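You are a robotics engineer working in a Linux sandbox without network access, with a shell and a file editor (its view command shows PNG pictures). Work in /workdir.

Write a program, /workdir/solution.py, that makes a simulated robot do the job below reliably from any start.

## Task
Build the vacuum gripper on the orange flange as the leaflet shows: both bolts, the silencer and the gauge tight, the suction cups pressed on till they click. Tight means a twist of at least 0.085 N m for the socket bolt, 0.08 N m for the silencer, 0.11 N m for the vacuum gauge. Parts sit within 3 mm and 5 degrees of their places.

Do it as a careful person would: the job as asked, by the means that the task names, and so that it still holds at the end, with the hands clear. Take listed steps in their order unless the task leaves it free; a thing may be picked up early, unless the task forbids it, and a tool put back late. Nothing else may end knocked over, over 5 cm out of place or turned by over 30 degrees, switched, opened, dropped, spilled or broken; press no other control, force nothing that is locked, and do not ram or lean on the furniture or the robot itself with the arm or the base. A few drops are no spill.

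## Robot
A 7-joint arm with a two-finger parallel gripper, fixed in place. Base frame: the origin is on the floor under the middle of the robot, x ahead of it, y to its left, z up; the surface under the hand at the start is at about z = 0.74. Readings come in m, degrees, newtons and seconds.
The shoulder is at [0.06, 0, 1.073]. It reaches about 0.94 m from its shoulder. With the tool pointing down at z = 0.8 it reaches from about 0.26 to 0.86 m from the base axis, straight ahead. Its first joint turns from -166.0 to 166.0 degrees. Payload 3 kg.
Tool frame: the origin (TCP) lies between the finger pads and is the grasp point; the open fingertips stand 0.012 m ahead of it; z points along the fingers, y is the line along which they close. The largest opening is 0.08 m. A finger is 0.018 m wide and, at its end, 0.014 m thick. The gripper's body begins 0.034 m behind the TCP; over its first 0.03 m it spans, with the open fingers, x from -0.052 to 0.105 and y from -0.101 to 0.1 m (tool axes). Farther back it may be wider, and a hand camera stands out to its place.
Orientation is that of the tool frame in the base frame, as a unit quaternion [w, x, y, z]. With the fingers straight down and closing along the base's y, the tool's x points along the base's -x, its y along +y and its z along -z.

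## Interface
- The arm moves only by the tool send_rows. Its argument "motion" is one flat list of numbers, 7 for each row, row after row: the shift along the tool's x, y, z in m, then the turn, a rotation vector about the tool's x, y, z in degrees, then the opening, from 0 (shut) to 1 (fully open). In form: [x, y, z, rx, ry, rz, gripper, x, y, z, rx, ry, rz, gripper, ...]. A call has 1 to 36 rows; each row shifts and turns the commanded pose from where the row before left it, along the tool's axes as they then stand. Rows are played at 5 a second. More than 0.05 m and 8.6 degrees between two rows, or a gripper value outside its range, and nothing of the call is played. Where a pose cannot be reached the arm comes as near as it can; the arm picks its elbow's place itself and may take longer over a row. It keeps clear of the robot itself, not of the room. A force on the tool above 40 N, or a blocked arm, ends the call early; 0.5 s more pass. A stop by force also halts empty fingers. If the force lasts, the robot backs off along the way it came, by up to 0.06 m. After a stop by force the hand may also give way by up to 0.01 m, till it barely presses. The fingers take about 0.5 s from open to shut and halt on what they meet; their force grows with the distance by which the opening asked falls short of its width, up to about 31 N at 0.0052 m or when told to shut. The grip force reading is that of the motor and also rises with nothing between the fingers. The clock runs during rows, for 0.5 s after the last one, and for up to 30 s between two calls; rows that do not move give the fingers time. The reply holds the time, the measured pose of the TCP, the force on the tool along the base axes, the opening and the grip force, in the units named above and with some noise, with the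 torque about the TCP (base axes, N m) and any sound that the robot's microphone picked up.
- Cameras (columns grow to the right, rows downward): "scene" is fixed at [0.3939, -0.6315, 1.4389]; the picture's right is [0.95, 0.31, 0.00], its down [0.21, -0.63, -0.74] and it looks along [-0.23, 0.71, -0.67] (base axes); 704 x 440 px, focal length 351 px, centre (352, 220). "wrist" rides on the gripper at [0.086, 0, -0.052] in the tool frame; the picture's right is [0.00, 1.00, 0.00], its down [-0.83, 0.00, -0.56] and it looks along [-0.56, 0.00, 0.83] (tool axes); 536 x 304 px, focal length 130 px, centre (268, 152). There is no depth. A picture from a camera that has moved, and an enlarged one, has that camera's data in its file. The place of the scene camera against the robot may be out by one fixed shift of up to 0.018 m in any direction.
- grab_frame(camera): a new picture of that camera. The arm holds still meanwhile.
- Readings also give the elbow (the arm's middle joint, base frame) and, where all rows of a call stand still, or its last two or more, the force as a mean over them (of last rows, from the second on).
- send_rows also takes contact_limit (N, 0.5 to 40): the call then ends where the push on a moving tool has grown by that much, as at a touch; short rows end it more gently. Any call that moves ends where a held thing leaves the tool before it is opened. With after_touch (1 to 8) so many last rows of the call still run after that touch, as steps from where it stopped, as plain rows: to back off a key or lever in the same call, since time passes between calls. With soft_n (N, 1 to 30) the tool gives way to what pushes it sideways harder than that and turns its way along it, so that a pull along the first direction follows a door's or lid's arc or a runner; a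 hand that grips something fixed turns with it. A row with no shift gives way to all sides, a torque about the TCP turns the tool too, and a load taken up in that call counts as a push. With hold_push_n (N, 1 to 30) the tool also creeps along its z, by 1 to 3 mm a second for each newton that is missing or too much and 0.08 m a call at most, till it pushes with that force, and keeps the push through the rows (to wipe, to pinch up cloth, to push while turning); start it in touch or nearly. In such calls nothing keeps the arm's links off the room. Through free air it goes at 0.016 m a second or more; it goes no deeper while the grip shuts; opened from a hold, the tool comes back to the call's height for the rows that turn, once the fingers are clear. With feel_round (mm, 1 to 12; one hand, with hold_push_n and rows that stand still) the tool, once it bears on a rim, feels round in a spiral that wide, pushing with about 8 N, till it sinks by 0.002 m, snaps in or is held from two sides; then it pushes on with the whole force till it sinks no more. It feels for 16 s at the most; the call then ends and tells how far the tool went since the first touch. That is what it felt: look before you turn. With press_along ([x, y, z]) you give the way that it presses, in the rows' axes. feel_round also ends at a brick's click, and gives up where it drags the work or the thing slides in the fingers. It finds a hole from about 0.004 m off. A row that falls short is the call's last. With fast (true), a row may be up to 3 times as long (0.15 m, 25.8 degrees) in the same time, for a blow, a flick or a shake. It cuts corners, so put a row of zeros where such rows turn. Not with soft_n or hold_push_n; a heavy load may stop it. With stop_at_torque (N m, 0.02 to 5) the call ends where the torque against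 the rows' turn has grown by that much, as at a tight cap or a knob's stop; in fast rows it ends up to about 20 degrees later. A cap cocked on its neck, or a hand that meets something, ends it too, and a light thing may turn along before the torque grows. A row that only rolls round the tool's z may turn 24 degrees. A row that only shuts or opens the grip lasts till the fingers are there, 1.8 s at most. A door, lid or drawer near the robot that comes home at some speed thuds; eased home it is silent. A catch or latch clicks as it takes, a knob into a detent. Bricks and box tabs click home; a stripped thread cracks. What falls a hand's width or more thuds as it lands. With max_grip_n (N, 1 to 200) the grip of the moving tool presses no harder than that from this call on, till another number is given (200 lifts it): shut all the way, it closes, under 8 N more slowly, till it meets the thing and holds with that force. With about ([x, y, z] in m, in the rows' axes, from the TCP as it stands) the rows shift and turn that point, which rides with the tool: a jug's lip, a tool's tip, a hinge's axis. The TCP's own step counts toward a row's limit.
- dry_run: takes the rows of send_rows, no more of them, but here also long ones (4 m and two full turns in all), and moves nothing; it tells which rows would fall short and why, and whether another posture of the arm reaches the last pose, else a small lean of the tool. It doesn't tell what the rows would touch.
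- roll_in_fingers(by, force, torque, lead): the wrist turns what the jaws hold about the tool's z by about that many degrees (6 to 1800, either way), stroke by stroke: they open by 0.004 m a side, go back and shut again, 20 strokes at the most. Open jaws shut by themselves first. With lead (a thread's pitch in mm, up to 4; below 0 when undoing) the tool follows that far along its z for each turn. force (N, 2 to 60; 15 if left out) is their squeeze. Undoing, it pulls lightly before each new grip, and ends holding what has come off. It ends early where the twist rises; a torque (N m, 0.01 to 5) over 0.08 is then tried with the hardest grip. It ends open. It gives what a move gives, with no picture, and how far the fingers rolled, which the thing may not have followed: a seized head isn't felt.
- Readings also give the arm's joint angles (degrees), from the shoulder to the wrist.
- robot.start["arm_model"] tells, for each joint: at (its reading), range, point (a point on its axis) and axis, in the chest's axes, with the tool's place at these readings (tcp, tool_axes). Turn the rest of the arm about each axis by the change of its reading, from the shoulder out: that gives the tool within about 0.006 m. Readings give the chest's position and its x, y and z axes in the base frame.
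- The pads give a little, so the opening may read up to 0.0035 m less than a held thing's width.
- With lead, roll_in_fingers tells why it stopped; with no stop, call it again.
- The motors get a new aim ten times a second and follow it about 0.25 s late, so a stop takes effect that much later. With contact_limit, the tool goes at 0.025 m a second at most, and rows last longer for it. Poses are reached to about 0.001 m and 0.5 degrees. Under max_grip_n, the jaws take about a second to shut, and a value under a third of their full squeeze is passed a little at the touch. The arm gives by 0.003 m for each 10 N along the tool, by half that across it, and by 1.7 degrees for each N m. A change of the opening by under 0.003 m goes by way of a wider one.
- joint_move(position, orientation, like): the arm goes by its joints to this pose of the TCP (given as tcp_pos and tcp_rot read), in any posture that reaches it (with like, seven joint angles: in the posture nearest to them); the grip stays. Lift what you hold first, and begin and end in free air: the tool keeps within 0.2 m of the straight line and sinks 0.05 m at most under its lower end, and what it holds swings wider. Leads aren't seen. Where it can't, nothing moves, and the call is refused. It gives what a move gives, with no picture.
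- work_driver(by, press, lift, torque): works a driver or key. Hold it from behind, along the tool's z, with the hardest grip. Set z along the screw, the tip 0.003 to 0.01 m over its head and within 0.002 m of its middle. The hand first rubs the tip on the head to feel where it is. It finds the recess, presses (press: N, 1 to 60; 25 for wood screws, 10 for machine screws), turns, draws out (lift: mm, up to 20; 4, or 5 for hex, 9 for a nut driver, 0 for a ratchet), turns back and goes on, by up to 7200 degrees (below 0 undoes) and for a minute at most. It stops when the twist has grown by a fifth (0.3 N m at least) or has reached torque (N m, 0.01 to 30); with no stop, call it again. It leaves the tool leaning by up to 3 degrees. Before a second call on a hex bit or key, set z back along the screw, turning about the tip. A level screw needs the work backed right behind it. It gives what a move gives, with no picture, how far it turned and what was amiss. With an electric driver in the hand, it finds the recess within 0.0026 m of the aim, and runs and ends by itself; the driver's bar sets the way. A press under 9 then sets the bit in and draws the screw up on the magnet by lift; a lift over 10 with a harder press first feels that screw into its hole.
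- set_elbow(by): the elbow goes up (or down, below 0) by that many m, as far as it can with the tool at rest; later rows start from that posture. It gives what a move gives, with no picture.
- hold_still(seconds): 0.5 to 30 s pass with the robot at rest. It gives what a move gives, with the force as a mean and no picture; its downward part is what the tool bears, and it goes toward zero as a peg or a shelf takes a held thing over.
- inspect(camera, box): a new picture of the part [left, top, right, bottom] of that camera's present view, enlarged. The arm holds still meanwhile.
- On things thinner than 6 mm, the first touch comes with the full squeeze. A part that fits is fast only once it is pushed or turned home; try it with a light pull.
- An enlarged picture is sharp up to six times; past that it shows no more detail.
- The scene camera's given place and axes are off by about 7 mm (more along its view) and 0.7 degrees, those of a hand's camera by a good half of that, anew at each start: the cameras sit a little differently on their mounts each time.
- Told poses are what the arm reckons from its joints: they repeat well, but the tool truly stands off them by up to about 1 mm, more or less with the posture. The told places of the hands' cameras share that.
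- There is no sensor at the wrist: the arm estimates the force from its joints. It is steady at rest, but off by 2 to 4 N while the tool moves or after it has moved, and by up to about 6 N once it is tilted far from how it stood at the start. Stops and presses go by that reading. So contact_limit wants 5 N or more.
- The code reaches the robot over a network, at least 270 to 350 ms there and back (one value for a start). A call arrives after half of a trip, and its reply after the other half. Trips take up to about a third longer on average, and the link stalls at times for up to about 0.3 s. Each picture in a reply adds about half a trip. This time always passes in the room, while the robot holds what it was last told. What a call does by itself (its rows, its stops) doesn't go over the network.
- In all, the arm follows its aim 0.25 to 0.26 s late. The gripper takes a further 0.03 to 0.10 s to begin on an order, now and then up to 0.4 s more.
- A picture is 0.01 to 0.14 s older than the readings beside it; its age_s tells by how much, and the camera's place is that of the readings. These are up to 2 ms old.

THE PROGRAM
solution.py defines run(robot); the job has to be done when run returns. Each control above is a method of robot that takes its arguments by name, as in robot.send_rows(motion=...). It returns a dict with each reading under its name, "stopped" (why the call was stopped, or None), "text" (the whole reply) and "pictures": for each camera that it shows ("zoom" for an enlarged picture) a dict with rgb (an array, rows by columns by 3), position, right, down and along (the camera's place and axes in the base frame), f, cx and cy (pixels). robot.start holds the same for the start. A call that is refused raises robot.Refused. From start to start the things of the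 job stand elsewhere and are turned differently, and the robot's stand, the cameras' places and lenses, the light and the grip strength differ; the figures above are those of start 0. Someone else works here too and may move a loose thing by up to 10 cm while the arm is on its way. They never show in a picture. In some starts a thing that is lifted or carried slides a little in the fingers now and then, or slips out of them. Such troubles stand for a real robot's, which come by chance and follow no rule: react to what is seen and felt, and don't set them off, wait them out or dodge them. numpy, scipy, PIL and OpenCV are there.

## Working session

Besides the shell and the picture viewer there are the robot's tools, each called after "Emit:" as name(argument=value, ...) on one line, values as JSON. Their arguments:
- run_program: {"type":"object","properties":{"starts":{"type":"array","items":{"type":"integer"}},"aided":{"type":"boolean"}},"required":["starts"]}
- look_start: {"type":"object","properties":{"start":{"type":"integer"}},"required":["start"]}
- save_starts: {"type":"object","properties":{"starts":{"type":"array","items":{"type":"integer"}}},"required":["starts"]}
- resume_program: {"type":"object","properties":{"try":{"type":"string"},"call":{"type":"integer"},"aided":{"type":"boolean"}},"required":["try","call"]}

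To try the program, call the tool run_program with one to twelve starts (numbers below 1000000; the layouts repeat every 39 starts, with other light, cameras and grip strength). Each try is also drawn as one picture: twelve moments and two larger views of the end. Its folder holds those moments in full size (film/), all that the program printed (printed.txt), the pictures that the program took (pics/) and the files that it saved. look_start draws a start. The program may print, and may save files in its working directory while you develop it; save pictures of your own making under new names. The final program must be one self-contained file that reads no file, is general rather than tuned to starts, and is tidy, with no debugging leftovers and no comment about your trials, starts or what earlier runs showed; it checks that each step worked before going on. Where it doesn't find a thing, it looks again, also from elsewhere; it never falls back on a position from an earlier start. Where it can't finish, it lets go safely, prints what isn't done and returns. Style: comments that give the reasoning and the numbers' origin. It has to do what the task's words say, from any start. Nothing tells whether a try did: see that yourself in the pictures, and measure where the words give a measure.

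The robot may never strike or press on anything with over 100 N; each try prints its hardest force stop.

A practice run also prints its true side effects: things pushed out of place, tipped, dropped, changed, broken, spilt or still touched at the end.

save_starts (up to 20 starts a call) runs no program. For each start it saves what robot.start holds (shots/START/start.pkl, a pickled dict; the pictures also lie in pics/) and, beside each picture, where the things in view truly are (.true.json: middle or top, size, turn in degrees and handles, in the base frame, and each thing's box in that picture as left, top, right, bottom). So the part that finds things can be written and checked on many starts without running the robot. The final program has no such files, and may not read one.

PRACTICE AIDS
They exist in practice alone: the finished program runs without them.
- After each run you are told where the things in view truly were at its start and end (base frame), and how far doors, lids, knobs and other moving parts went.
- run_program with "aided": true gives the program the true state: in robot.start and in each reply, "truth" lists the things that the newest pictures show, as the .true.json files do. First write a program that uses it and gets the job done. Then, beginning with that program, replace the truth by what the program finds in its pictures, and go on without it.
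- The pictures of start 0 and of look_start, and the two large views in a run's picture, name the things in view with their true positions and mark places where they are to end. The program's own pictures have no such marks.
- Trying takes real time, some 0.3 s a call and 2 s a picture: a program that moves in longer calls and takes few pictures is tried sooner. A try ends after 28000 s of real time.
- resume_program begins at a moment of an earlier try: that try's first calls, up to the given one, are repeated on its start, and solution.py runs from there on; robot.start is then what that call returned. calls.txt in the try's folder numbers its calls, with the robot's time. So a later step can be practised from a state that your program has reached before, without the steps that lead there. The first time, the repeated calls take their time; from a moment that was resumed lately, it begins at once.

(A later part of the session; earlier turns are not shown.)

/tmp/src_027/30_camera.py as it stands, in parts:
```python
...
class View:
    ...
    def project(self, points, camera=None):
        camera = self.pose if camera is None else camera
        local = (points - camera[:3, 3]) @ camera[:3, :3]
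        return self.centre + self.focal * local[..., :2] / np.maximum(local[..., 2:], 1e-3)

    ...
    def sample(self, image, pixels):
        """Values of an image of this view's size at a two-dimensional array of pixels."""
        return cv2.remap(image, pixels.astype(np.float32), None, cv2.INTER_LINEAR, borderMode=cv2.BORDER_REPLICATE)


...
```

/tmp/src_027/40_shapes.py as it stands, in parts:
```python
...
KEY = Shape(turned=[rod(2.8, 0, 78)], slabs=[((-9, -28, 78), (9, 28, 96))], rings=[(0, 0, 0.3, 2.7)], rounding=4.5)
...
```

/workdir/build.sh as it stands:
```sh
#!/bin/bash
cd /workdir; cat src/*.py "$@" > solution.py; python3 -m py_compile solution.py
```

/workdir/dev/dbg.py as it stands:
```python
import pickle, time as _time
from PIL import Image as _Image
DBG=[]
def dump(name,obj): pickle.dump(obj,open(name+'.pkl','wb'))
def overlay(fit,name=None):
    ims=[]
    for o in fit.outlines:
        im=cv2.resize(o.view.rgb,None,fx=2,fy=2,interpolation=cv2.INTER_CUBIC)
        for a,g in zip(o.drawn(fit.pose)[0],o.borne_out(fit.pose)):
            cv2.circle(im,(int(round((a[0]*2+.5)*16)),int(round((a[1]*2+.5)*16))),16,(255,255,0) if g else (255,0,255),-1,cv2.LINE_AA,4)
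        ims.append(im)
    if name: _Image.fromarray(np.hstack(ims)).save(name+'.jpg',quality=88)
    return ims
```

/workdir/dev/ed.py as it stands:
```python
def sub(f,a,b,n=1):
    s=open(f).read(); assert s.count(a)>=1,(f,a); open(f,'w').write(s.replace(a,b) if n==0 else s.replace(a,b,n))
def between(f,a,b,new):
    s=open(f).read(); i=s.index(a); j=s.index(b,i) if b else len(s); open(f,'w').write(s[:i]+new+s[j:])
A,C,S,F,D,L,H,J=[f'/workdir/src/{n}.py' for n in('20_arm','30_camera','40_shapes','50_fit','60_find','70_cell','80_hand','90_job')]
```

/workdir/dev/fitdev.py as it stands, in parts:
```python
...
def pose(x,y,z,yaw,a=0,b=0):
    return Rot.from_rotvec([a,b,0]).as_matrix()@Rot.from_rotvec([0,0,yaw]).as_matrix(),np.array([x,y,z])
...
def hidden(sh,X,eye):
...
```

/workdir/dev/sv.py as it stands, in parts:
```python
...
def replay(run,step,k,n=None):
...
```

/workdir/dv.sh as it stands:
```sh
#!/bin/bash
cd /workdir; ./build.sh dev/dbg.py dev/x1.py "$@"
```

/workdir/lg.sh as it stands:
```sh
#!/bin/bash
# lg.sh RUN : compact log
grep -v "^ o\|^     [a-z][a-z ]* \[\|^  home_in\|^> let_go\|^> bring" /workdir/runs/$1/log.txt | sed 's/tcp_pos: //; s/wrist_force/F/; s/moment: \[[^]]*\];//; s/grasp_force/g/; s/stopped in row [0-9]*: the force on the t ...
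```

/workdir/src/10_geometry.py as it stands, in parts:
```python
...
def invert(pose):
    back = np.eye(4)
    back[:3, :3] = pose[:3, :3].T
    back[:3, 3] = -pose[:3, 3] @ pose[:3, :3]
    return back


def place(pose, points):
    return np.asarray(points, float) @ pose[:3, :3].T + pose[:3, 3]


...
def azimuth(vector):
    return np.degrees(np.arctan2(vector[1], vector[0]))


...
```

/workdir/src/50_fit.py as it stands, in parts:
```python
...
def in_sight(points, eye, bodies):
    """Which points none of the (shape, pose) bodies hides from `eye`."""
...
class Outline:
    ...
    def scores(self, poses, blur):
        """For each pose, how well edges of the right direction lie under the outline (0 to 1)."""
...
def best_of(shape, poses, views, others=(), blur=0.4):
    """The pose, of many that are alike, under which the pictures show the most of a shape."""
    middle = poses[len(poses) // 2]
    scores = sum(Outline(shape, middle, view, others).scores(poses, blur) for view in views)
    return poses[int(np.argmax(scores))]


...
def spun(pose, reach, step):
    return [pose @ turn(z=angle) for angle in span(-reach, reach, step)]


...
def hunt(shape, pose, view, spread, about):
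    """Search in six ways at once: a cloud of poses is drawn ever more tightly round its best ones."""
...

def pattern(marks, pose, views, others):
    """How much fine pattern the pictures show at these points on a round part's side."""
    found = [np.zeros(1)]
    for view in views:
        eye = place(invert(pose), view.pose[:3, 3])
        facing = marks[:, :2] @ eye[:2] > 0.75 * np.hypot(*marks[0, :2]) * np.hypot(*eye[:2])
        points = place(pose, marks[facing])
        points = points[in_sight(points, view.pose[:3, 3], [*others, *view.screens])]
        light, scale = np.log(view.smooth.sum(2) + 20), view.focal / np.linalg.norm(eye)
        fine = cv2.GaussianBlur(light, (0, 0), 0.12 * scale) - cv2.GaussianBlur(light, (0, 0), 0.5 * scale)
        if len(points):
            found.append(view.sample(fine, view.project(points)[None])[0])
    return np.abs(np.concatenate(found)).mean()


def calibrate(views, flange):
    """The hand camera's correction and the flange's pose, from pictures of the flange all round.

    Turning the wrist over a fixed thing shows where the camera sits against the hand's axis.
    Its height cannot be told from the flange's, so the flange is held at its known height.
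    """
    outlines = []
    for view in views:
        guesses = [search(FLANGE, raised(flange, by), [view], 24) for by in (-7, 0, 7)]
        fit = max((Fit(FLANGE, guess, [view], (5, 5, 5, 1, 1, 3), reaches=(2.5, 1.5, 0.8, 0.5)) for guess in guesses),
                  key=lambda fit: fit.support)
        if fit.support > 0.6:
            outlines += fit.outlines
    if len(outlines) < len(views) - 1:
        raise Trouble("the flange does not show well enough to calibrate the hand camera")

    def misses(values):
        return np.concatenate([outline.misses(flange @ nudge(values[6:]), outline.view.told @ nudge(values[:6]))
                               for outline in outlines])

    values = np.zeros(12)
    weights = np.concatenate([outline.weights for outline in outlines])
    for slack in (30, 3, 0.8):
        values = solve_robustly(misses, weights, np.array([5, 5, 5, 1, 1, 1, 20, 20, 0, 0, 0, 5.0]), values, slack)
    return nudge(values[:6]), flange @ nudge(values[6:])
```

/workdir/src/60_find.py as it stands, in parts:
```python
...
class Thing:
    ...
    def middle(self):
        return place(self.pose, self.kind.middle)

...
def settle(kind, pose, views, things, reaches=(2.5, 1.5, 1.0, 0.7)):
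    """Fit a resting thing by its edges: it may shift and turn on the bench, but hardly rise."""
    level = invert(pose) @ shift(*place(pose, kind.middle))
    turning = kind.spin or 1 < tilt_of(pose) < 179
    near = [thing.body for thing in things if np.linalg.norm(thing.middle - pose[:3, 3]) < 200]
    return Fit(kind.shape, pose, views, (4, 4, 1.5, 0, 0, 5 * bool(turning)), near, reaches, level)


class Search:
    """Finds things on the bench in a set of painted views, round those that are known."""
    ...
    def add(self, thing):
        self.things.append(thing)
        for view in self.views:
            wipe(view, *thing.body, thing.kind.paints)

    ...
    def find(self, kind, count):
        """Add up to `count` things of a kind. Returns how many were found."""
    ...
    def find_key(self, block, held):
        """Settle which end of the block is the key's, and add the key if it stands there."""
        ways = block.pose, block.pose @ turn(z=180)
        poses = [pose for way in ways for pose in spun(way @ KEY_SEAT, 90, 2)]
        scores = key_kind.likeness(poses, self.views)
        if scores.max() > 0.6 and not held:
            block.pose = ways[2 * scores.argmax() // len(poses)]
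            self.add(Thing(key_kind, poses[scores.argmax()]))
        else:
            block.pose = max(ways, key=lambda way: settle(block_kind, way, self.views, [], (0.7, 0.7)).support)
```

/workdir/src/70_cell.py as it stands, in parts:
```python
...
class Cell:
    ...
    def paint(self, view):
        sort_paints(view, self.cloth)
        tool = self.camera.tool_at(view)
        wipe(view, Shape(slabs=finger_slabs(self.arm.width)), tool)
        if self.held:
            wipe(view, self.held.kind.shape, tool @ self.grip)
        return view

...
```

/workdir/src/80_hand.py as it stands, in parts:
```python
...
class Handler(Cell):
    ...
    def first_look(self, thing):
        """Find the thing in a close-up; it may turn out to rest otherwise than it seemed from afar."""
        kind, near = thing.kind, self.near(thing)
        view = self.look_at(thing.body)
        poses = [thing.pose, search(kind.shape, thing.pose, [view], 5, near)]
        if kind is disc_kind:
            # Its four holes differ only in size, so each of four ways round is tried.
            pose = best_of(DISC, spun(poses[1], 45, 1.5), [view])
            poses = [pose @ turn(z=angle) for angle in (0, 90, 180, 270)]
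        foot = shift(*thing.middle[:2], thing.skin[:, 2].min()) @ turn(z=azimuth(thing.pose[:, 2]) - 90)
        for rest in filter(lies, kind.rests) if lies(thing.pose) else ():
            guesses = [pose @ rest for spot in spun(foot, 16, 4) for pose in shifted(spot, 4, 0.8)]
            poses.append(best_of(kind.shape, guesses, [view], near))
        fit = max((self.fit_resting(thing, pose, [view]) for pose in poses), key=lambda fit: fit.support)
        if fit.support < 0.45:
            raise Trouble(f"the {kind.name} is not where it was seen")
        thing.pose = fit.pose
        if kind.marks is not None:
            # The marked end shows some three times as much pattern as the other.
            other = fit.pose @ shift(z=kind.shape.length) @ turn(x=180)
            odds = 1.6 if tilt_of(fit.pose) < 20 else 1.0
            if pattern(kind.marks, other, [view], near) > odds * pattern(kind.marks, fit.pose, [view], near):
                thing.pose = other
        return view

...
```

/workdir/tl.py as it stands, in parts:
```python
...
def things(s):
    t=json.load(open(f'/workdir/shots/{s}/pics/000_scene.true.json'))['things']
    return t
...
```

```bash
cd /workdir; ./dv.sh; python3 -c "import ast;ast.parse(open('solution.py').read())"; cp -r src /tmp/src_029
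```

```text
(no output)
```

Emit:
run_program(starts=[4,17,18,14,9,1,3,5,16,27,19,20])

```text
start 4: the program ran to its end; ended at 1738 s after 893 calls; force stops 0; side effects: vg holder was pushed out of place; picture: runs/029_start4/film.png
truly, at the start (base frame, m): adapter disc middle [0.455, 0.428, 0.747], turned 157.0 degrees; gripper plate middle [0.285, 0.752, 0.764], turned 119.0 degrees; ejector cartridge middle [0.462, 0.599, 0.758], turned 83.0 degrees; socket bolt middle [0.664, 0.436, 0.756], turned -27.0 degrees; silencer middle [0.591, 0.506, 0.753], turned 27.0 degrees; vacuum gauge middle [0.386, 0.625, 0.753], turned 18.0 degrees; suction cup middle [0.55, 0.608, 0.753], turned -124.0 degrees; suction cup middle [0.813, 0.327, 0.753], turned -172.0 degrees; suction cup middle [0.617, 0.561, 0.753], turned 128.0 degrees; suction cup middle [0.555, 0.266, 0.753], turned 91.0 degrees
truly, at the end (base frame, m): gripper plate middle [0.509, 0.53, 0.827], turned -45.0 degrees; silencer middle [0.509, 0.53, 0.837], turned -41.0 degrees; vacuum gauge middle [0.541, 0.499, 0.85], turned 35.0 degrees; suction cup middle [0.539, 0.461, 0.857], turned 174.0 degrees; suction cup middle [0.479, 0.599, 0.857], turned 40.0 degrees; suction cup middle [0.44, 0.56, 0.857], turned -17.0 degrees; suction cup middle [0.579, 0.501, 0.857], turned 63.0 degrees; hex key middle [0.697, 0.427, 0.793], turned -28.0 degrees; drilled block middle [0.675, 0.471, 0.751], turned -59.0 degrees; peg board middle [0.612, 0.35, 0.747], turned -45.0 degrees; leaflet middle [0.762, 0.694, 0.873], turned -43.0 degrees; gauge stand middle [0.474, 0.672, 0.745], turned -45.0 degrees
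putting the block back: the hex key is not where it was seen
putting the block back: the hex key is not where it was seen
putting the block back: the hex key is not where it was seen
putting the block back: the hex key is not where it was seen
putting the block back: the hex key is not where it was seen
putting the block back: the hex key is not where it was seen
Not done: putting the block back

start 17: the program ran to its end; ended at 1132 s after 561 calls; force stops 0; side effects: none; picture: runs/029_start17/film.png
truly, at the start (base frame, m): adapter disc middle [0.285, 0.632, 0.747], turned 131.0 degrees; gripper plate middle [0.241, 0.477, 0.764], turned 98.0 degrees; ejector cartridge middle [0.426, 0.633, 0.758], turned -145.0 degrees; socket bolt middle [0.493, 0.524, 0.756], turned -43.0 degrees; silencer middle [0.511, 0.487, 0.753], turned -75.0 degrees; vacuum gauge middle [0.38, 0.648, 0.753], turned 116.0 degrees; suction cup middle [0.338, 0.332, 0.753], turned 44.0 degrees; suction cup middle [0.409, 0.194, 0.753], turned 179.0 degrees; suction cup middle [0.471, 0.484, 0.753], turned 135.0 degrees; suction cup middle [0.598, 0.435, 0.753], turned 5.0 degrees; hex key middle [0.604, 0.278, 0.793], turned -45.0 degrees; peg board middle [0.506, 0.244, 0.747], turned -45.0 degrees; drilled block middle [0.569, 0.313, 0.751], turned -45.0 degrees; gauge stand middle [0.368, 0.566, 0.745], turned -45.0 degrees
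truly, at the end (base frame, m): gripper plate middle [0.403, 0.424, 0.827], turned -45.0 degrees; socket bolt middle [0.39, 0.438, 0.801], turned 172.0 degrees; socket bolt middle [0.416, 0.411, 0.801], turned 135.0 degrees; silencer middle [0.403, 0.424, 0.837], turned 13.0 degrees; vacuum gauge middle [0.435, 0.392, 0.85], turned 132.0 degrees; suction cup middle [0.432, 0.355, 0.857], turned 63.0 degrees; suction cup middle [0.373, 0.494, 0.857], turned -145.0 degrees; suction cup middle [0.334, 0.454, 0.857], turned 0.0 degrees; suction cup middle [0.472, 0.394, 0.857], turned -39.0 degrees; gauge stand middle [0.368, 0.566, 0.745], turned -45.0 degrees; hex key middle [0.601, 0.278, 0.793], turned -47.0 degrees; peg board middle [0.506, 0.244, 0.747], turned -45.0 degrees; drilled block middle [0.569, 0.312, 0.751], turned -45.0 degrees; leaflet middle [0.619, 0.66, 0.873], turned -48.0 degrees
The gripper is built.

start 18: the program ran to its end; ended at 813 s after 492 calls; force stops 0; side effects: none; picture: runs/029_start18/film.png
truly, at the start (base frame, m): adapter disc middle [0.425, 0.477, 0.747], turned 81.0 degrees; gripper plate middle [0.403, 0.73, 0.764], turned 142.0 degrees; ejector cartridge middle [0.82, 0.245, 0.758], turned -146.0 degrees; silencer middle [0.8, 0.454, 0.753], turned 84.0 degrees; vacuum gauge middle [0.468, 0.353, 0.753], turned 143.0 degrees; suction cup middle [0.769, 0.151, 0.753], turned -15.0 degrees; suction cup middle [0.522, 0.324, 0.753], turned -99.0 degrees; suction cup middle [0.655, 0.513, 0.753], turned 50.0 degrees; suction cup middle [0.604, 0.239, 0.753], turned 102.0 degrees; peg board middle [0.682, 0.279, 0.747], turned -45.0 degrees
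truly, at the end (base frame, m): gripper plate middle [0.58, 0.46, 0.828], turned -45.0 degrees; ejector cartridge middle [0.82, 0.245, 0.758], turned -146.0 degrees; socket bolt middle [0.593, 0.446, 0.805], turned 121.0 degrees; silencer middle [0.255, 0.601, 0.753], turned -66.0 degrees; vacuum gauge middle [0.468, 0.353, 0.753], turned 143.0 degrees; suction cup middle [0.769, 0.151, 0.753], turned -15.0 degrees; suction cup middle [0.522, 0.324, 0.753], turned -99.0 degrees; suction cup middle [0.357, 0.499, 0.753], turned 28.0 degrees; suction cup middle [0.604, 0.239, 0.753], turned 102.0 degrees; hex key middle [0.756, 0.312, 0.793], turned -53.0 degrees; drilled block middle [0.732, 0.352, 0.751], turned -63.0 degrees; peg board middle [0.682, 0.279, 0.747], turned -45.0 degrees; gauge stand middle [0.544, 0.601, 0.745], turned -45.0 degrees; leaflet middle [0.765, 0.724, 0.873], turned -51.0 degrees
tightening bolt 1: the hex key is not where it was seen
tightening bolt 1: the hex key is not where it was seen
tightening bolt 1: the hex key is not where it was seen
tightening bolt 1: the hex key is not where it was seen
tightening bolt 1: the hex key is not where it was seen
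tightening bolt 1: the hex key is not where it was seen
Not done: tightening bolt 1, tightening bolt 2, putting the key back, the ejector cartridge, the silencer, the vacuum gauge, suction cup 1, suction cup 2, suction cup 3, suction cup 4, putting the block back

start 14: the program ran to its end; ended at 1324 s after 622 calls; force stops 0; side effects: none; picture: runs/029_start14/film.png
truly, at the start (base frame, m): adapter disc middle [0.446, 0.421, 0.747], turned -98.0 degrees; gripper plate middle [0.302, 0.574, 0.764], turned -10.0 degrees; ejector cartridge middle [0.665, 0.162, 0.758], turned 46.0 degrees; silencer middle [0.52, 0.346, 0.753], turned -76.0 degrees; vacuum gauge middle [0.721, 0.429, 0.753], turned -82.0 degrees; suction cup middle [0.5, 0.477, 0.753], turned 116.0 degrees; suction cup middle [0.661, 0.469, 0.753], turned -135.0 degrees; suction cup middle [0.821, 0.342, 0.753], turned -87.0 degrees; suction cup middle [0.682, 0.423, 0.753], turned -33.0 degrees; gauge stand middle [0.544, 0.53, 0.745], turned -45.0 degrees
truly, at the end (base frame, m): gripper plate middle [0.58, 0.389, 0.827], turned -45.0 degrees; socket bolt middle [0.566, 0.402, 0.801], turned 146.0 degrees; silencer middle [0.58, 0.389, 0.837], turned -73.0 degrees; vacuum gauge middle [0.612, 0.357, 0.85], turned 15.0 degrees; suction cup middle [0.61, 0.32, 0.857], turned 34.0 degrees; suction cup middle [0.55, 0.458, 0.857], turned 88.0 degrees; suction cup middle [0.649, 0.36, 0.857], turned -97.0 degrees; suction cup middle [0.511, 0.419, 0.857], turned 142.0 degrees; gauge stand middle [0.544, 0.53, 0.745], turned -45.0 degrees; peg board middle [0.682, 0.209, 0.747], turned -45.0 degrees; drilled block middle [0.753, 0.263, 0.751], turned -33.0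 degrees; hex key middle [0.796, 0.237, 0.793], turned -33.0 degrees; leaflet middle [0.784, 0.624, 0.873], turned -53.0 degrees
suction cup 1: something on the bench has been moved
The gripper is built.

start 9: the program ran to its end; ended at 1332 s after 561 calls; force stops 0; side effects: none; picture: runs/029_start9/film.png
truly, at the start (base frame, m): adapter disc middle [0.495, 0.552, 0.747], turned 103.0 degrees; gripper plate middle [0.573, 0.72, 0.764], turned -95.0 degrees; ejector cartridge middle [0.656, 0.472, 0.758], turned -104.0 degrees; socket bolt middle [0.668, 0.527, 0.756], turned 179.0 degrees; socket bolt middle [0.594, 0.18, 0.756], turned 33.0 degrees; silencer middle [0.466, 0.255, 0.753], turned -164.0 degrees; vacuum gauge middle [0.422, 0.528, 0.753], turned 141.0 degrees; suction cup middle [0.472, 0.404, 0.753], turned -88.0 degrees; suction cup middle [0.712, 0.389, 0.753], turned 83.0 degrees; suction cup middle [0.695, 0.465, 0.753], turned -178.0 degrees; suction cup middle [0.757, 0.327, 0.753], turned 132.0 degrees; hex key middle [0.624, 0.291, 0.793], turned -107.0 degrees; peg board middle [0.53, 0.315, 0.747], turned -90.0 degrees
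truly, at the end (base frame, m): gripper plate middle [0.585, 0.515, 0.827], turned -91.0 degrees; socket bolt middle [0.585, 0.496, 0.801], turned 48.0 degrees; socket bolt middle [0.585, 0.534, 0.801], turned -172.0 degrees; silencer middle [0.585, 0.515, 0.837], turned -147.0 degrees; vacuum gauge middle [0.585, 0.47, 0.85], turned 131.0 degrees; suction cup middle [0.556, 0.445, 0.857], turned -88.0 degrees; suction cup middle [0.614, 0.584, 0.857], turned -133.0 degrees; suction cup middle [0.612, 0.444, 0.857], turned 145.0 degrees; suction cup middle [0.558, 0.585, 0.857], turned -173.0 degrees; gauge stand middle [0.66, 0.64, 0.745], turned -90.0 degrees; hex key middle [0.621, 0.293, 0.793], turned -107.0 degrees; drilled block middle [0.637, 0.34, 0.751], turned -107.0 degrees; peg board middle [0.53, 0.315, 0.747], turned -90.0 degrees; leaflet middle [0.9, 0.614, 0.873], turned -107.0 degrees
The gripper is built.

start 1: the program ran to its end; ended at 1274 s after 564 calls; force stops 0; side effects: none; picture: runs/029_start1/film.png
truly, at the start (base frame, m): adapter disc middle [0.331, 0.398, 0.747], turned 37.0 degrees; gripper plate middle [0.39, 0.548, 0.764], turned -36.0 degrees; ejector cartridge middle [0.506, 0.261, 0.758], turned 67.0 degrees; silencer middle [0.785, 0.369, 0.753], turned 15.0 degrees; vacuum gauge middle [0.407, 0.367, 0.753], turned 16.0 degrees; suction cup middle [0.548, 0.518, 0.753], turned 158.0 degrees; suction cup middle [0.789, 0.141, 0.753], turned 26.0 degrees; suction cup middle [0.604, 0.415, 0.761], turned -96.0 degrees; suction cup middle [0.567, 0.321, 0.761], turned -62.0 degrees; hex key middle [0.75, 0.287, 0.793], turned -40.0 degrees; peg board middle [0.636, 0.269, 0.747], turned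 -49.0 degrees; drilled block middle [0.712, 0.319, 0.751], turned -40.0 degrees
truly, at the end (base frame, m): gripper plate middle [0.544, 0.425, 0.827], turned -45.0 degrees; socket bolt middle [0.531, 0.438, 0.801], turned 176.0 degrees; socket bolt middle [0.558, 0.411, 0.801], turned -142.0 degrees; silencer middle [0.544, 0.425, 0.837], turned -157.0 degrees; vacuum gauge middle [0.576, 0.393, 0.85], turned 49.0 degrees; suction cup middle [0.574, 0.355, 0.857], turned 146.0 degrees; suction cup middle [0.475, 0.455, 0.857], turned 70.0 degrees; suction cup middle [0.515, 0.494, 0.857], turned -63.0 degrees; suction cup middle [0.613, 0.395, 0.857], turned 30.0 degrees; gauge stand middle [0.509, 0.566, 0.745], turned -45.0 degrees; leaflet middle [0.681, 0.642, 0.873], turned -33.0 degrees; peg board middle [0.635, 0.269, 0.747], turned -49.0 degrees; drilled block middle [0.711, 0.319, 0.751], turned -40.0 degrees
tightening bolt 2: the arm did not get where it was sent (it fell short)
The gripper is built.

start 3: the program ran to its end; ended at 1201 s after 536 calls; force stops 0; side effects: none; picture: runs/029_start3/film.png
truly, at the start (base frame, m): adapter disc middle [0.59, -0.509, 0.747], turned 46.0 degrees; gripper plate middle [0.62, -0.235, 0.764], turned -140.0 degrees; ejector cartridge middle [0.403, -0.5, 0.758], turned 121.0 degrees; socket bolt middle [0.396, -0.3, 0.756], turned -57.0 degrees; socket bolt middle [0.28, -0.371, 0.756], turned -107.0 degrees; silencer middle [0.343, -0.576, 0.753], turned 80.0 degrees; vacuum gauge middle [0.303, -0.411, 0.753], turned 5.0 degrees; suction cup middle [0.694, -0.462, 0.753], turned 179.0 degrees; suction cup middle [0.513, -0.492, 0.753], turned -145.0 degrees; suction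 cup middle [0.183, -0.49, 0.753], turned 142.0 degrees; suction cup middle [0.405, -0.368, 0.753], turned -28.0 degrees
truly, at the end (base frame, m): gripper plate middle [0.495, -0.403, 0.827], turned -135.0 degrees; socket bolt middle [0.482, -0.416, 0.801], turned -50.0 degrees; socket bolt middle [0.508, -0.39, 0.801], turned 122.0 degrees; silencer middle [0.495, -0.403, 0.837], turned 103.0 degrees; vacuum gauge middle [0.463, -0.435, 0.85], turned 54.0 degrees; suction cup middle [0.525, -0.334, 0.857], turned 21.0 degrees; suction cup middle [0.465, -0.472, 0.857], turned 42.0 degrees; suction cup middle [0.564, -0.374, 0.857], turned -172.0 degrees; suction cup middle [0.425, -0.433, 0.857], turned -11.0 degrees; gauge stand middle [0.666, -0.401, 0.745], turned -149.0 degrees; peg board middle [0.315, -0.506, 0.747], turned -135.0 degrees; hex key middle [0.385, -0.649, 0.793], turned -137.0 degrees; drilled block middle [0.421, -0.614, 0.751], turned -135.0 degrees; leaflet middle [0.782, -0.572, 0.873], turned -135.0 degrees
The gripper is built.

start 5: the program ran to its end; ended at 1425 s after 630 calls; force stops 0; side effects: none; picture: runs/029_start5/film.png
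truly, at the start (base frame, m): adapter disc middle [0.001, 0.597, 0.747], turned 80.0 degrees; gripper plate middle [-0.115, 0.601, 0.764], turned 86.0 degrees; ejector cartridge middle [0.223, 0.662, 0.758], turned -48.0 degrees; socket bolt middle [0.183, 0.777, 0.756], turned -113.0 degrees; silencer middle [0.174, 0.566, 0.753], turned -3.0 degrees; vacuum gauge middle [0.032, 0.765, 0.753], turned 114.0 degrees; suction cup middle [0.182, 0.667, 0.761], turned 176.0 degrees; suction cup middle [0.027, 0.654, 0.753], turned -77.0 degrees; suction cup middle [0.088, 0.722, 0.753], turned -155.0 degrees; suction cup middle [0.144, 0.5, 0.753], turned -46.0 degrees; peg board middle [0.335, 0.58, 0.747], turned 0.0 degrees; hex key middle [0.374, 0.68, 0.793], turned -34.0 degrees; drilled block middle [0.333, 0.708, 0.751], turned -34.0 degrees
truly, at the end (base frame, m): gripper plate middle [0.135, 0.635, 0.827], turned 0.0 degrees; socket bolt middle [0.116, 0.635, 0.801], turned 12.0 degrees; silencer middle [0.135, 0.635, 0.837], turned 37.0 degrees; vacuum gauge middle [0.18, 0.635, 0.85], turned 152.0 degrees; suction cup middle [0.065, 0.663, 0.857], turned -129.0 degrees; suction cup middle [0.065, 0.607, 0.857], turned 179.0 degrees; suction cup middle [0.205, 0.663, 0.857], turned -179.0 degrees; suction cup middle [0.205, 0.607, 0.857], turned -47.0 degrees; gauge stand middle [0.01, 0.71, 0.745], turned 0.0 degrees; hex key middle [0.373, 0.679, 0.793], turned -34.0 degrees; peg board middle [0.335, 0.58, 0.747], turned 0.0 degrees; leaflet middle [0.091, 0.928, 0.873], turned 4.0 degrees; drilled block middle [0.332, 0.708, 0.751], turned -34.0 degrees
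the ejector cartridge: the arm did not get where it was sent (stopped in row 14: the held thing left the tool; the commanded pose is now the measured one)
The gripper is built.

start 16: the program ran to its end; ended at 1062 s after 487 calls; force stops 0; side effects: none; picture: runs/029_start16/film.png
truly, at the start (base frame, m): adapter disc middle [0.384, 0.406, 0.747], turned 174.0 degrees; gripper plate middle [0.226, 0.697, 0.764], turned 130.0 degrees; ejector cartridge middle [0.46, 0.257, 0.758], turned -36.0 degrees; socket bolt middle [0.53, 0.573, 0.756], turned 37.0 degrees; socket bolt middle [0.592, 0.299, 0.756], turned -133.0 degrees; silencer middle [0.666, 0.39, 0.753], turned 6.0 degrees; vacuum gauge middle [0.47, 0.561, 0.753], turned -116.0 degrees; suction cup middle [0.541, 0.525, 0.753], turned 149.0 degrees; suction cup middle [0.723, 0.341, 0.753], turned -87.0 degrees; suction cup middle [0.443, 0.611, 0.753], turned 41.0 degrees; suction cup middle [0.297, 0.45, 0.753], turned 84.0 degrees; hex key middle [0.575, 0.349, 0.793], turned -49.0 degrees; drilled block middle [0.542, 0.387, 0.751], turned -49.0 degrees; peg board middle [0.506, 0.315, 0.747], turned -45.0 degrees; gauge stand middle [0.368, 0.636, 0.745], turned -45.0 degrees; leaflet middle [0.632, 0.691, 0.873], turned -50.0 degrees
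truly, at the end (base frame, m): gripper plate middle [0.403, 0.495, 0.827], turned -45.0 degrees; socket bolt middle [0.416, 0.482, 0.801], turned 18.0 degrees; socket bolt middle [0.39, 0.508, 0.801], turned -179.0 degrees; silencer middle [0.403, 0.495, 0.837], turned 32.0 degrees; vacuum gauge middle [0.435, 0.464, 0.85], turned 151.0 degrees; suction cup middle [0.472, 0.466, 0.857], turned 112.0 degrees; suction cup middle [0.334, 0.525, 0.857], turned -49.0 degrees; suction cup middle [0.373, 0.564, 0.857], turned -51.0 degrees; suction cup middle [0.433, 0.426, 0.857], turned 117.0 degrees; gauge stand middle [0.368, 0.636, 0.745], turned -45.0 degrees; drilled block middle [0.541, 0.387, 0.751], turned -50.0 degrees; peg board middle [0.506, 0.315, 0.747], turned -45.0 degrees; leaflet middle [0.632, 0.691, 0.873], turned -50.0 degrees
The gripper is built.

start 27: the program ran to its end; ended at 1297 s after 592 calls; force stops 0; side effects: none; picture: runs/029_start27/film.png
truly, at the start (base frame, m): adapter disc middle [0.261, 0.599, 0.747], turned 27.0 degrees; gripper plate middle [0.3, 0.766, 0.764], turned 85.0 degrees; ejector cartridge middle [0.364, 0.455, 0.758], turned -71.0 degrees; socket bolt middle [0.63, 0.613, 0.756], turned 134.0 degrees; silencer middle [0.378, 0.534, 0.753], turned 10.0 degrees; vacuum gauge middle [0.415, 0.595, 0.753], turned -64.0 degrees; suction cup middle [0.43, 0.491, 0.753], turned -49.0 degrees; suction cup middle [0.586, 0.592, 0.753], turned -156.0 degrees; suction cup middle [0.472, 0.398, 0.753], turned 10.0 degrees; suction cup middle [0.593, 0.275, 0.753], turned 156.0 degrees; peg board middle [0.612, 0.35, 0.747], turned -45.0 degrees; hex key middle [0.765, 0.419, 0.793], turned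 -24.0 degrees
truly, at the end (base frame, m): gripper plate middle [0.509, 0.53, 0.827], turned -45.0 degrees; silencer middle [0.509, 0.53, 0.837], turned -55.0 degrees; vacuum gauge middle [0.541, 0.498, 0.85], turned -117.0 degrees; suction cup middle [0.479, 0.6, 0.857], turned 134.0 degrees; suction cup middle [0.578, 0.501, 0.857], turned 15.0 degrees; suction cup middle [0.539, 0.461, 0.857], turned 16.0 degrees; suction cup middle [0.44, 0.56, 0.857], turned 178.0 degrees; leaflet middle [0.766, 0.686, 0.873], turned -39.0 degrees; gauge stand middle [0.474, 0.672, 0.745], turned -45.0 degrees; hex key middle [0.765, 0.417, 0.793], turned -24.0 degrees; drilled block middle [0.721, 0.44, 0.751], turned -28.0 degrees; peg board middle [0.612, 0.35, 0.747], turned -45.0 degrees
The gripper is built.

start 19: the program ran to its end; ended at 1301 s after 578 calls; force stops 0; side effects: none; picture: runs/029_start19/film.png
truly, at the start (base frame, m): adapter disc middle [0.562, 0.228, 0.747], turned 62.0 degrees; gripper plate middle [0.388, 0.564, 0.764], turned 157.0 degrees; ejector cartridge middle [0.496, 0.321, 0.758], turned 14.0 degrees; socket bolt middle [0.505, 0.633, 0.756], turned 88.0 degrees; silencer middle [0.658, 0.128, 0.753], turned -99.0 degrees; vacuum gauge middle [0.761, 0.371, 0.753], turned 148.0 degrees; suction cup middle [0.671, 0.417, 0.753], turned 61.0 degrees; suction cup middle [0.633, 0.477, 0.753], turned -116.0 degrees; suction cup middle [0.692, 0.051, 0.753], turned 44.0 degrees; suction cup middle [0.434, 0.325, 0.753], turned 75.0 degrees
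truly, at the end (base frame, m): gripper plate middle [0.58, 0.389, 0.827], turned -45.0 degrees; socket bolt middle [0.566, 0.402, 0.801], turned -77.0 degrees; socket bolt middle [0.593, 0.376, 0.801], turned -39.0 degrees; silencer middle [0.58, 0.389, 0.837], turned -90.0 degrees; vacuum gauge middle [0.612, 0.358, 0.85], turned -160.0 degrees; suction cup middle [0.649, 0.36, 0.857], turned -118.0 degrees; suction cup middle [0.61, 0.32, 0.857], turned 89.0 degrees; suction cup middle [0.51, 0.419, 0.857], turned 89.0 degrees; suction cup middle [0.55, 0.459, 0.857], turned 78.0 degrees; gauge stand middle [0.544, 0.53, 0.745], turned -45.0 degrees; leaflet middle [0.715, 0.648, 0.873], turned -40.0 degrees; hex key middle [0.771, 0.255, 0.793], turned -39.0 degrees; drilled block middle [0.733, 0.287, 0.751], turned -40.0 degrees; peg board middle [0.682, 0.209, 0.747], turned -45.0 degrees
The gripper is built.

start 20: the program ran to its end; ended at 1523 s after 798 calls; force stops 0; side effects: none; picture: runs/029_start20/film.png
truly, at the start (base frame, m): adapter disc middle [0.388, 0.414, 0.747], turned 177.0 degrees; gripper plate middle [0.267, 0.703, 0.764], turned 81.0 degrees; ejector cartridge middle [0.341, 0.575, 0.758], turned -138.0 degrees; socket bolt middle [0.443, 0.318, 0.756], turned 64.0 degrees; silencer middle [0.704, 0.43, 0.753], turned 128.0 degrees; vacuum gauge middle [0.492, 0.661, 0.753], turned -154.0 degrees; suction cup middle [0.505, 0.234, 0.753], turned 13.0 degrees; suction cup middle [0.749, 0.313, 0.753], turned 101.0 degrees; suction cup middle [0.461, 0.295, 0.753], turned 78.0 degrees; suction cup middle [0.633, 0.208, 0.753], turned 114.0 degrees; hex key middle [0.624, 0.404, 0.793], turned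 -44.0 degrees; peg board middle [0.54, 0.327, 0.747], turned -35.0 degrees; drilled block middle [0.588, 0.439, 0.751], turned -44.0 degrees
truly, at the end (base frame, m): gripper plate middle [0.438, 0.531, 0.827], turned -45.0 degrees; ejector cartridge middle [0.341, 0.575, 0.758], turned -138.0 degrees; socket bolt middle [0.425, 0.544, 0.801], turned -95.0 degrees; silencer middle [0.704, 0.43, 0.753], turned 128.0 degrees; vacuum gauge middle [0.492, 0.661, 0.753], turned -154.0 degrees; suction cup middle [0.505, 0.234, 0.753], turned 13.0 degrees; suction cup middle [0.749, 0.313, 0.753], turned 101.0 degrees; suction cup middle [0.461, 0.295, 0.753], turned 78.0 degrees; suction cup middle [0.633, 0.208, 0.753], turned 114.0 degrees; gauge stand middle [0.403, 0.672, 0.745], turned -45.0 degrees; drilled block middle [0.587, 0.439, 0.751], turned -45.0 degrees; leaflet middle [0.686, 0.697, 0.873], turned -38.0 degrees; hex key middle [0.623, 0.404, 0.793], turned -46.0 degrees; peg board middle [0.54, 0.327, 0.747], turned -35.0 degrees
the adapter disc: the adapter disc is not where it was seen
the adapter disc: the arm did not get where it was sent (stopped in row 5: the held thing left the tool; the commanded pose is now the measured one)
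the ejector cartridge: no way was found to hold the ejector cartridge upright
the ejector cartridge: no way was found to hold the ejector cartridge upright
the ejector cartridge: no way was found to hold the ejector cartridge upright
the ejector cartridge: no way was found to hold the ejector cartridge upright
the ejector cartridge: no way was found to hold the ejector cartridge upright
the ejector cartridge: no way was found to hold the ejector cartridge upright
Not done: the ejector cartridge, the silencer, the vacuum gauge, suction cup 1, suction cup 2, suction cup 3, suction cup 4, putting the block back
```

```bash
cd /workdir; grep -v "^     [a-gi-z][a-z ]* \[" runs/029_start18/log.txt | sed -n '/==== 6/,$p' | head -20 | cut -c1-150; ./lg.sh 029_start20 | sed -n '/==== 2/,/==== 3/p;/==== 9/,$p' | head -44;  ./lg.sh 029_start1 | sed -n '/==== 7/,/==== 8/p' | cut -c1-330
```

```text
==== 6 tightening bolt 1 t=457 call=238 [39. 38.  6. 92. -6. 51. 71.]
> pick hex key t=457 call=238 [755. 309. 793.] tilt 0 yaw -127 lean 0 depth 0
 o89 fit_resting KEY 0.05 [-0.09  0.42  0.06  0.    0.   -0.45]
 o90 fit_resting KEY 0.14 [-0.08  0.19 -0.02  0.    0.   -1.4 ]
!! TROUBLE the hex key is not where it was seen ['take_key', 'pick', 'close_on', 'first_look']
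> recover  t=462 call=241
> survey t=468
     hex key [755. 309. 793.] tilt 0 0.00
> pick hex key t=485 call=264 [755. 309. 793.] tilt 0 yaw -127 lean 0 depth 0
 o92 fit_resting KEY 0.09 [-0.03  0.39  0.07  0.    0.   -0.11]
 o93 fit_resting KEY 0.15 [-0.12  0.17 -0.    0.    0.   -0.92]
!! TROUBLE the hex key is not where it was seen ['take_key', 'pick', 'close_on', 'first_look']
> recover  t=497 call=267
> survey t=504
     hex key [755. 309. 793.] tilt 0 0.00
> pick hex key t=553 call=320 [755. 309. 793.] tilt 0 yaw -131 lean 0 depth 0
 o95 fit_resting KEY 0.06 [-0.42  0.04  0.06  0.    0.   -0.84]
 o96 fit_resting KEY 0.27 [-0.52 -0.14 -0.02  0.    0.   -3.93]
!! TROUBLE the hex key is not where it was seen ['take_key', 'pick', 'close_on', 'first_look']
> recover  t=574 call=323
==== 2 the adapter disc t=42 call=35 [44. 40. 13. 69. -9. 73. 12.]
> pick adapter disc t=42 call=35 [388. 414. 747.] tilt 0 yaw -88 lean 0 depth 6
!! TROUBLE the adapter disc is not where it was seen ['fetch', 'pick', 'close_on', 'first_look']
> recover  t=56 call=38
> survey t=62
> pick adapter disc t=77 call=61 [329. 481. 747.] tilt 0 yaw -99 lean 0 depth 6
  t=105.0 send_rows {} STOP:stopped in row 5: the held thing left the tool; the commande
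     [0.328, 0.4808, 0.7892]; F: [1.2, 0.3, -1.1];  width: 0.0; g: 20.4
!! TROUBLE the arm did not get where it was sent (stopped in row 5: the held thing left the tool; the commanded pose is now the measured one) ['mount', 'fetch', 'pick', '
> recover  t=105 call=74
!! TROUBLE the adapter disc is not in the fingers as it should be ['work', 'attempt', 'recover', 'check_grip']
> survey t=110
> pick adapter disc t=156 call=127 [328. 480. 747.] tilt 0 yaw -99 lean 0 depth 6
  t=204.1 send_rows {'contact_limit': 12} 
     [0.4387, 0.5304, 0.8043]; F: [-1.0, -3.2, 4.6];  width: 0.0565; g: 25.9
  height adapter disc -0.4 want 0.0
==== 3 the gripper plate t=208 call=150 [  27.   38.   31.  103.  -26.   46. -170.]
==== 9 the ejector cartridge t=720 call=336 [26. 37. 11. 94. -9. 48. -3.]
> pick ejector cartridge t=720 call=336 [341. 574. 758.] tilt 0 yaw -46 lean 20 depth 6
> pick ejector cartridge t=728 call=339 [342. 574. 758.] tilt 180 yaw -56 lean 56 depth 6
> pick ejector cartridge t=733 call=342 [341. 574. 758.] tilt 0 yaw -46 lean 20 depth 6
> pick ejector cartridge t=741 call=345 [342. 574. 758.] tilt 180 yaw -56 lean 56 depth 6
> pick ejector cartridge t=746 call=348 [341. 574. 758.] tilt 0 yaw -46 lean 20 depth 6
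> pick ejector cartridge t=754 call=351 [342. 574. 758.] tilt 180 yaw -56 lean 56 depth 6
> pick ejector cartridge t=758 call=354 [341. 574. 758.] tilt 0 yaw -46 lean 20 depth 6
> pick ejector cartridge t=766 call=357 [341. 574. 758.] tilt 180 yaw -56 lean 56 depth 6
> pick ejector cartridge t=771 call=360 [342. 575. 758.] tilt 0 yaw -46 lean 20 depth 6
> pick ejector cartridge t=779 call=363 [342. 574. 758.] tilt 180 yaw -56 lean 56 depth 6
> pick ejector cartridge t=784 call=366 [341. 575. 758.] tilt 0 yaw -46 lean 20 depth 6
> pick ejector cartridge t=792 call=369 [342. 574. 758.] tilt 180 yaw -56 lean 56 depth 6
!! TROUBLE no way was found to hold the ejector cartridge upright ['attempt', 'fit_cartridge', 'mount', 'fetch']
> recover  t=797 call=372
  t=801.7 send_rows {} 
     [0.3051, 0.6262, 0.8165]; F: [-0.9, -1.6, -1.3];  width: 0.0216; g: 0.1; out of reach, approached as far as the arm can: row 3 (row 3: the arm is stretched; short by
!! TROUBLE the arm did not get where it was sent (it is out of reach) ['work', 'attempt', 'recover', 'withdraw']
> survey t=803
> pick ejector cartridge t=825 call=398 [341. 574. 758.] tilt 0 yaw -46 lean 20 depth 6
> pick ejector cartridge t=842 call=401 [342. 575. 758.] tilt 180 yaw -56 lean 56 depth 6
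> pick ejector cartridge t=848 call=405 [341. 574. 758.] tilt 0 yaw -36 lean 20 depth 6
> pick ejector cartridge t=856 call=408 [342. 574. 758.] tilt 180 yaw -56 lean 56 depth 6
> pick ejector cartridge t=861 call=411 [341. 574. 758.] tilt 0 yaw -46 lean 20 depth 6
> pick ejector cartridge t=869 call=414 [342. 574. 758.] tilt 180 yaw -56 lean 56 depth 6
> pick ejector cartridge t=874 call=417 [342. 574. 758.] tilt 0 yaw -36 lean 20 depth 6
> pick ejector cartridge t=882 call=420 [342. 574. 758.] tilt 180 yaw -56 lean 56 depth 6
==== 7 tightening bolt 2 t=413 call=200 [ 25.  26.  16. 106.  -9.  49. -19.]
  t=491.3 work_driver {'by': 3600, 'press': 10, 'lift': 5, 'torque': 0.25} 
     [0.5296, 0.4365, 0.9061]; F: [0.7, 0.4, 0.5];  width: 0.0176; g: 33.8; turned: 994.0
  t=542.6 work_driver {'by': 3600, 'press': 10, 'lift': 5, 'torque': 0.25} STOP:the twist has grown
     [0.5292, 0.4369, 0.8994]; F: [0.7, 0.6, 0.3];  width: 0.0176; g: 33.7; turned: 479.0; stopped: the twist has grown
  t=612.4 work_driver {'by': 3600, 'press': 10, 'lift': 5, 'torque': 0.25} STOP:the bit has found no recess
     [0.53, 0.4381, 0.8996]; F: [0.1, -0.9, 0.7]; mean force: [0.47, -0.68, 3.03];  width: 0.0176; g: 33.9; turned: 0.0; stopped: the bit has found no recess
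!! TROUBLE the arm did not get where it was sent (it fell short) ['run', 'work', 'attempt', 'tighten_bolt']
> recover  t=615 call=224
> survey t=621
  t=673.6 work_driver {'by': 3600, 'press': 10, 'lift': 5, 'torque': 0.25} STOP:the twist has grown
     [0.5304, 0.4376, 0.8997]; F: [1.5, 0.0, 1.0];  width: 0.0176; g: 33.6; turned: 5.0; stopped: the twist has grown
  t=696.6 work_driver {'by': 3600, 'press': 10, 'lift': 5, 'torque': 0.25} STOP:the twist has grown
     [0.5301, 0.4367, 0.8996]; F: [0.2, -0.3, 2.2];  width: 0.0176; g: 33.9; turned: 4.0; stopped: the twist has grown
==== 8 putting the key back t=699 call=268 [   4.   33.   44.  104.  -26.   55. -145.]
```

```bash
cd /workdir; grep -A3 "pick ejector cartridge t=7[23][08]" runs/029_start20/log.txt | cut -c1-100; n=$(grep -A1 "pick ejector cartridge t=720" runs/029_start20/log.txt | tail -1 | awk '{print substr($1,2)}'); python3 - <<E
from PIL import Image
import glob
fs=[glob.glob(f'runs/029_start20/o{n:03d}_*')[0] for n in ($n,$n+3)]+glob.glob('runs/029_start18/o090_*')
im=Image.new('RGB',(1608,608))
for i,f in enumerate(fs): im.paste(Image.open(f).crop((268,0,804,608)) if i<2 else Image.open(f).resize((536,304)),(536*i,0))
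im.save('/tmp/a.png')
E
```

```text
> pick ejector cartridge t=720 call=336 [341. 574. 758.] tilt 0 yaw -46 lean 20 depth 6
 o106 fit_resting CARTRIDGE 0.97 [ 0.59  0.17 -0.15  0.    0.    0.  ]
 o107 fit_resting CARTRIDGE 0.97 [-0.09  0.18 -0.12  0.    0.    0.  ]
> pick ejector cartridge t=728 call=339 [342. 574. 758.] tilt 180 yaw -56 lean 56 depth 6
 o108 fit_resting CARTRIDGE 0.97 [-0.23 -0.01  0.3   0.    0.    0.  ]
 o109 fit_resting CARTRIDGE 0.97 [ 0.1  -0.02  0.31  0.    0.    0.  ]
> pick ejector cartridge t=733 call=342 [341. 574. 758.] tilt 0 yaw -46 lean 20 depth 6
```

View /tmp/a.png

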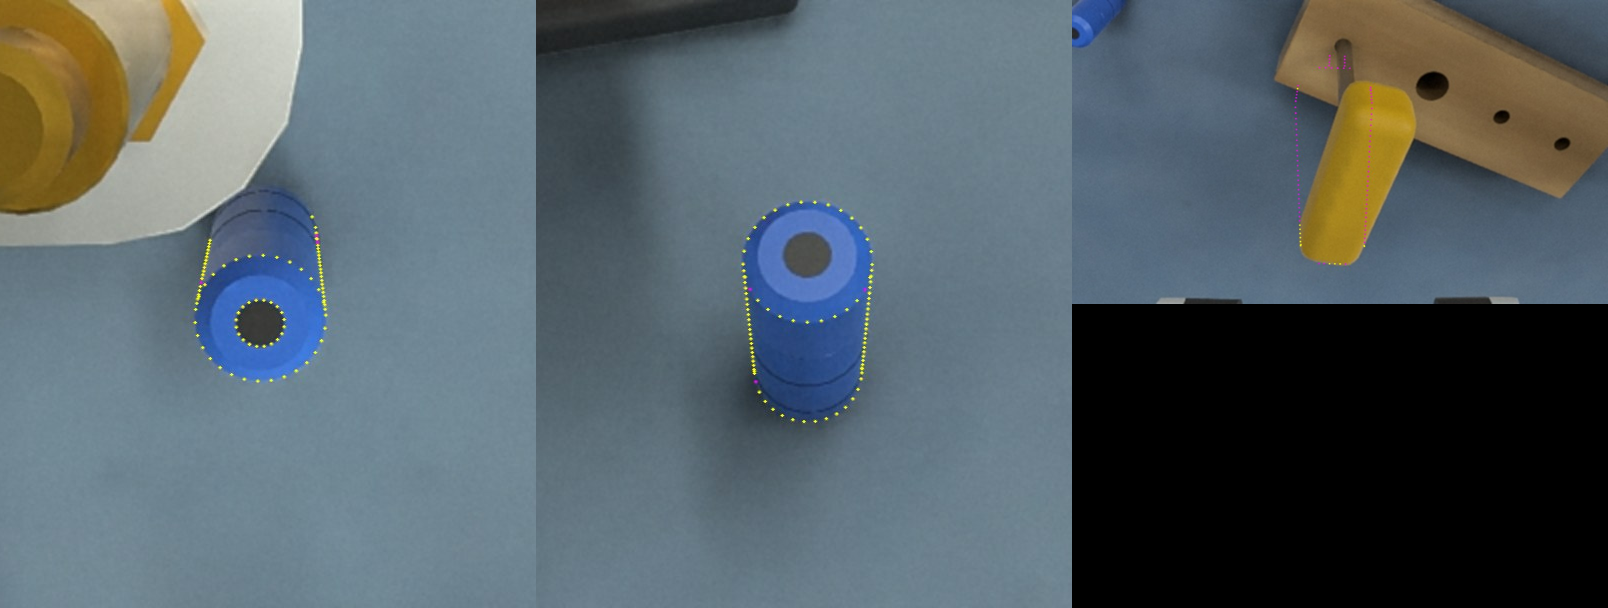

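```bash
cd /workdir; cat > /tmp/e.py <<'E'
exec(open('/workdir/dev/ed.py').read())
between(F,'def pattern(','def calibrate(','''def pattern(marks, pose, view, others):
    """How much fine pattern a picture shows at these points on a round part's side; NaN if they are mostly hidden."""
    eye = place(invert(pose), view.pose[:3, 3])
    points = place(pose, marks[marks[:, :2] @ eye[:2] > 0.75 * np.hypot(*marks[0, :2]) * np.hypot(*eye[:2])])
    shown = in_sight(points, view.pose[:3, 3], [*others, *view.screens])
    if shown.mean() < 0.4:
        return np.nan
    light, scale = np.log(view.smooth.sum(2) + 20), view.focal / np.linalg.norm(eye)
    fine = cv2.GaussianBlur(light, (0, 0), 0.12 * scale) - cv2.GaussianBlur(light, (0, 0), 0.5 * scale)
    return np.abs(view.sample(fine, view.project(points[shown])[None])).mean()


''')
sub(H,'pattern(kind.marks, other, [view], near) > odds * pattern(kind.marks, fit.pose, [view], near)','pattern(kind.marks, other, view, near) > odds * pattern(kind.marks, fit.pose, view, near)')
sub(H,'''        if kind is disc_kind:
            # Its four holes''','''        if kind.spin:
            poses.append(hunt(kind.shape, thing.pose, view, np.array([2, 2, 0, 0, 0, 10]), np.eye(4)))
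        if kind is disc_kind:
            # Its four holes''')
sub(D,'''            self.add(Thing(key_kind, poses[scores.argmax()]))''','''            self.add(Thing(key_kind, best_of(KEY, spun(poses[scores.argmax()], 30, 1), self.views, blur=0.8)))''')
E
python3 /tmp/e.py; cat > /tmp/k.py <<'E'
exec(open('/workdir/dev/sv.py').read())
for run,step,k in (('029_start18',6,-1),('029_start4',16,-1),('029_start27',2,0),('029_start5',2,0),('029_start3',2,0),('029_start1',2,0)):
  c,views=replay(run,step,k,4)
  S=Search([c.paint(v) for v in views],c.bench,[t for t in c.things if t.mounted])
  S.find(block_kind,1); B=S.things[-1]; S.find_key(B,False); K=S.things[-1]
  print(run,B.middle.round(1),round(azimuth(B.pose[:,0]),1),K.middle.round(1),round(azimuth(K.pose[:,0]),1),settle(key_kind,K.pose,S.views,[B]).support)
E
python3 /tmp/k.py; ./lg.sh 029_start4 | grep -i "slide\|hex key" | head
```

```text
029_start18 [732.  353.  750.8] -62.5 [755.  308.6 792.8] -66.5 0.24177949709864605
029_start4 [675.  470.4 751.2] -59.0 [700.8 427.5 793.2] -45.0 0.3696060037523452
029_start27 [719.8 438.8 751.5] -24.3 [765.3 418.2 793.5] -24.3 0.8439597315436241
029_start5 [333.9 709.1 751.3] -33.8 [375.4 681.3 793.3] -33.8 0.852994555353902
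029_start3 [ 421.1 -614.   751.5] -134.8 [ 385.9 -649.4  793.5] -134.8 0.8939130434782608
029_start1 [711.3 320.1 751. ] -40.0 [749.6 287.9 793. ] -40.0 0.8765652951699463
> make_room hex key t=309 call=198
> draw_nearer hex key drilled block hex key t=309 call=198
> slide hex key t=309 call=198 [-45. -31.   0.]
> pick hex key t=309 call=198 [758. 482. 793.] tilt 0 yaw -118 lean -20 depth 0 ROUGH
> pick hex key t=354 call=235 [713. 451. 793.] tilt 0 yaw -117 lean 0 depth 0
> draw_nearer hex key drilled block suction cup t=1310 call=571
> slide hex key t=1310 call=571 [-13. -22.   0.]
> pick hex key t=1310 call=571 [714. 450. 792.] tilt 0 yaw -118 lean 0 depth 0 ROUGH
> slide hex key t=1435 call=636 [58. 54. -0.]
> pick hex key t=1435 call=636 [700. 428. 794.] tilt 0 yaw 47 lean 20 depth 0 ROUGH
```

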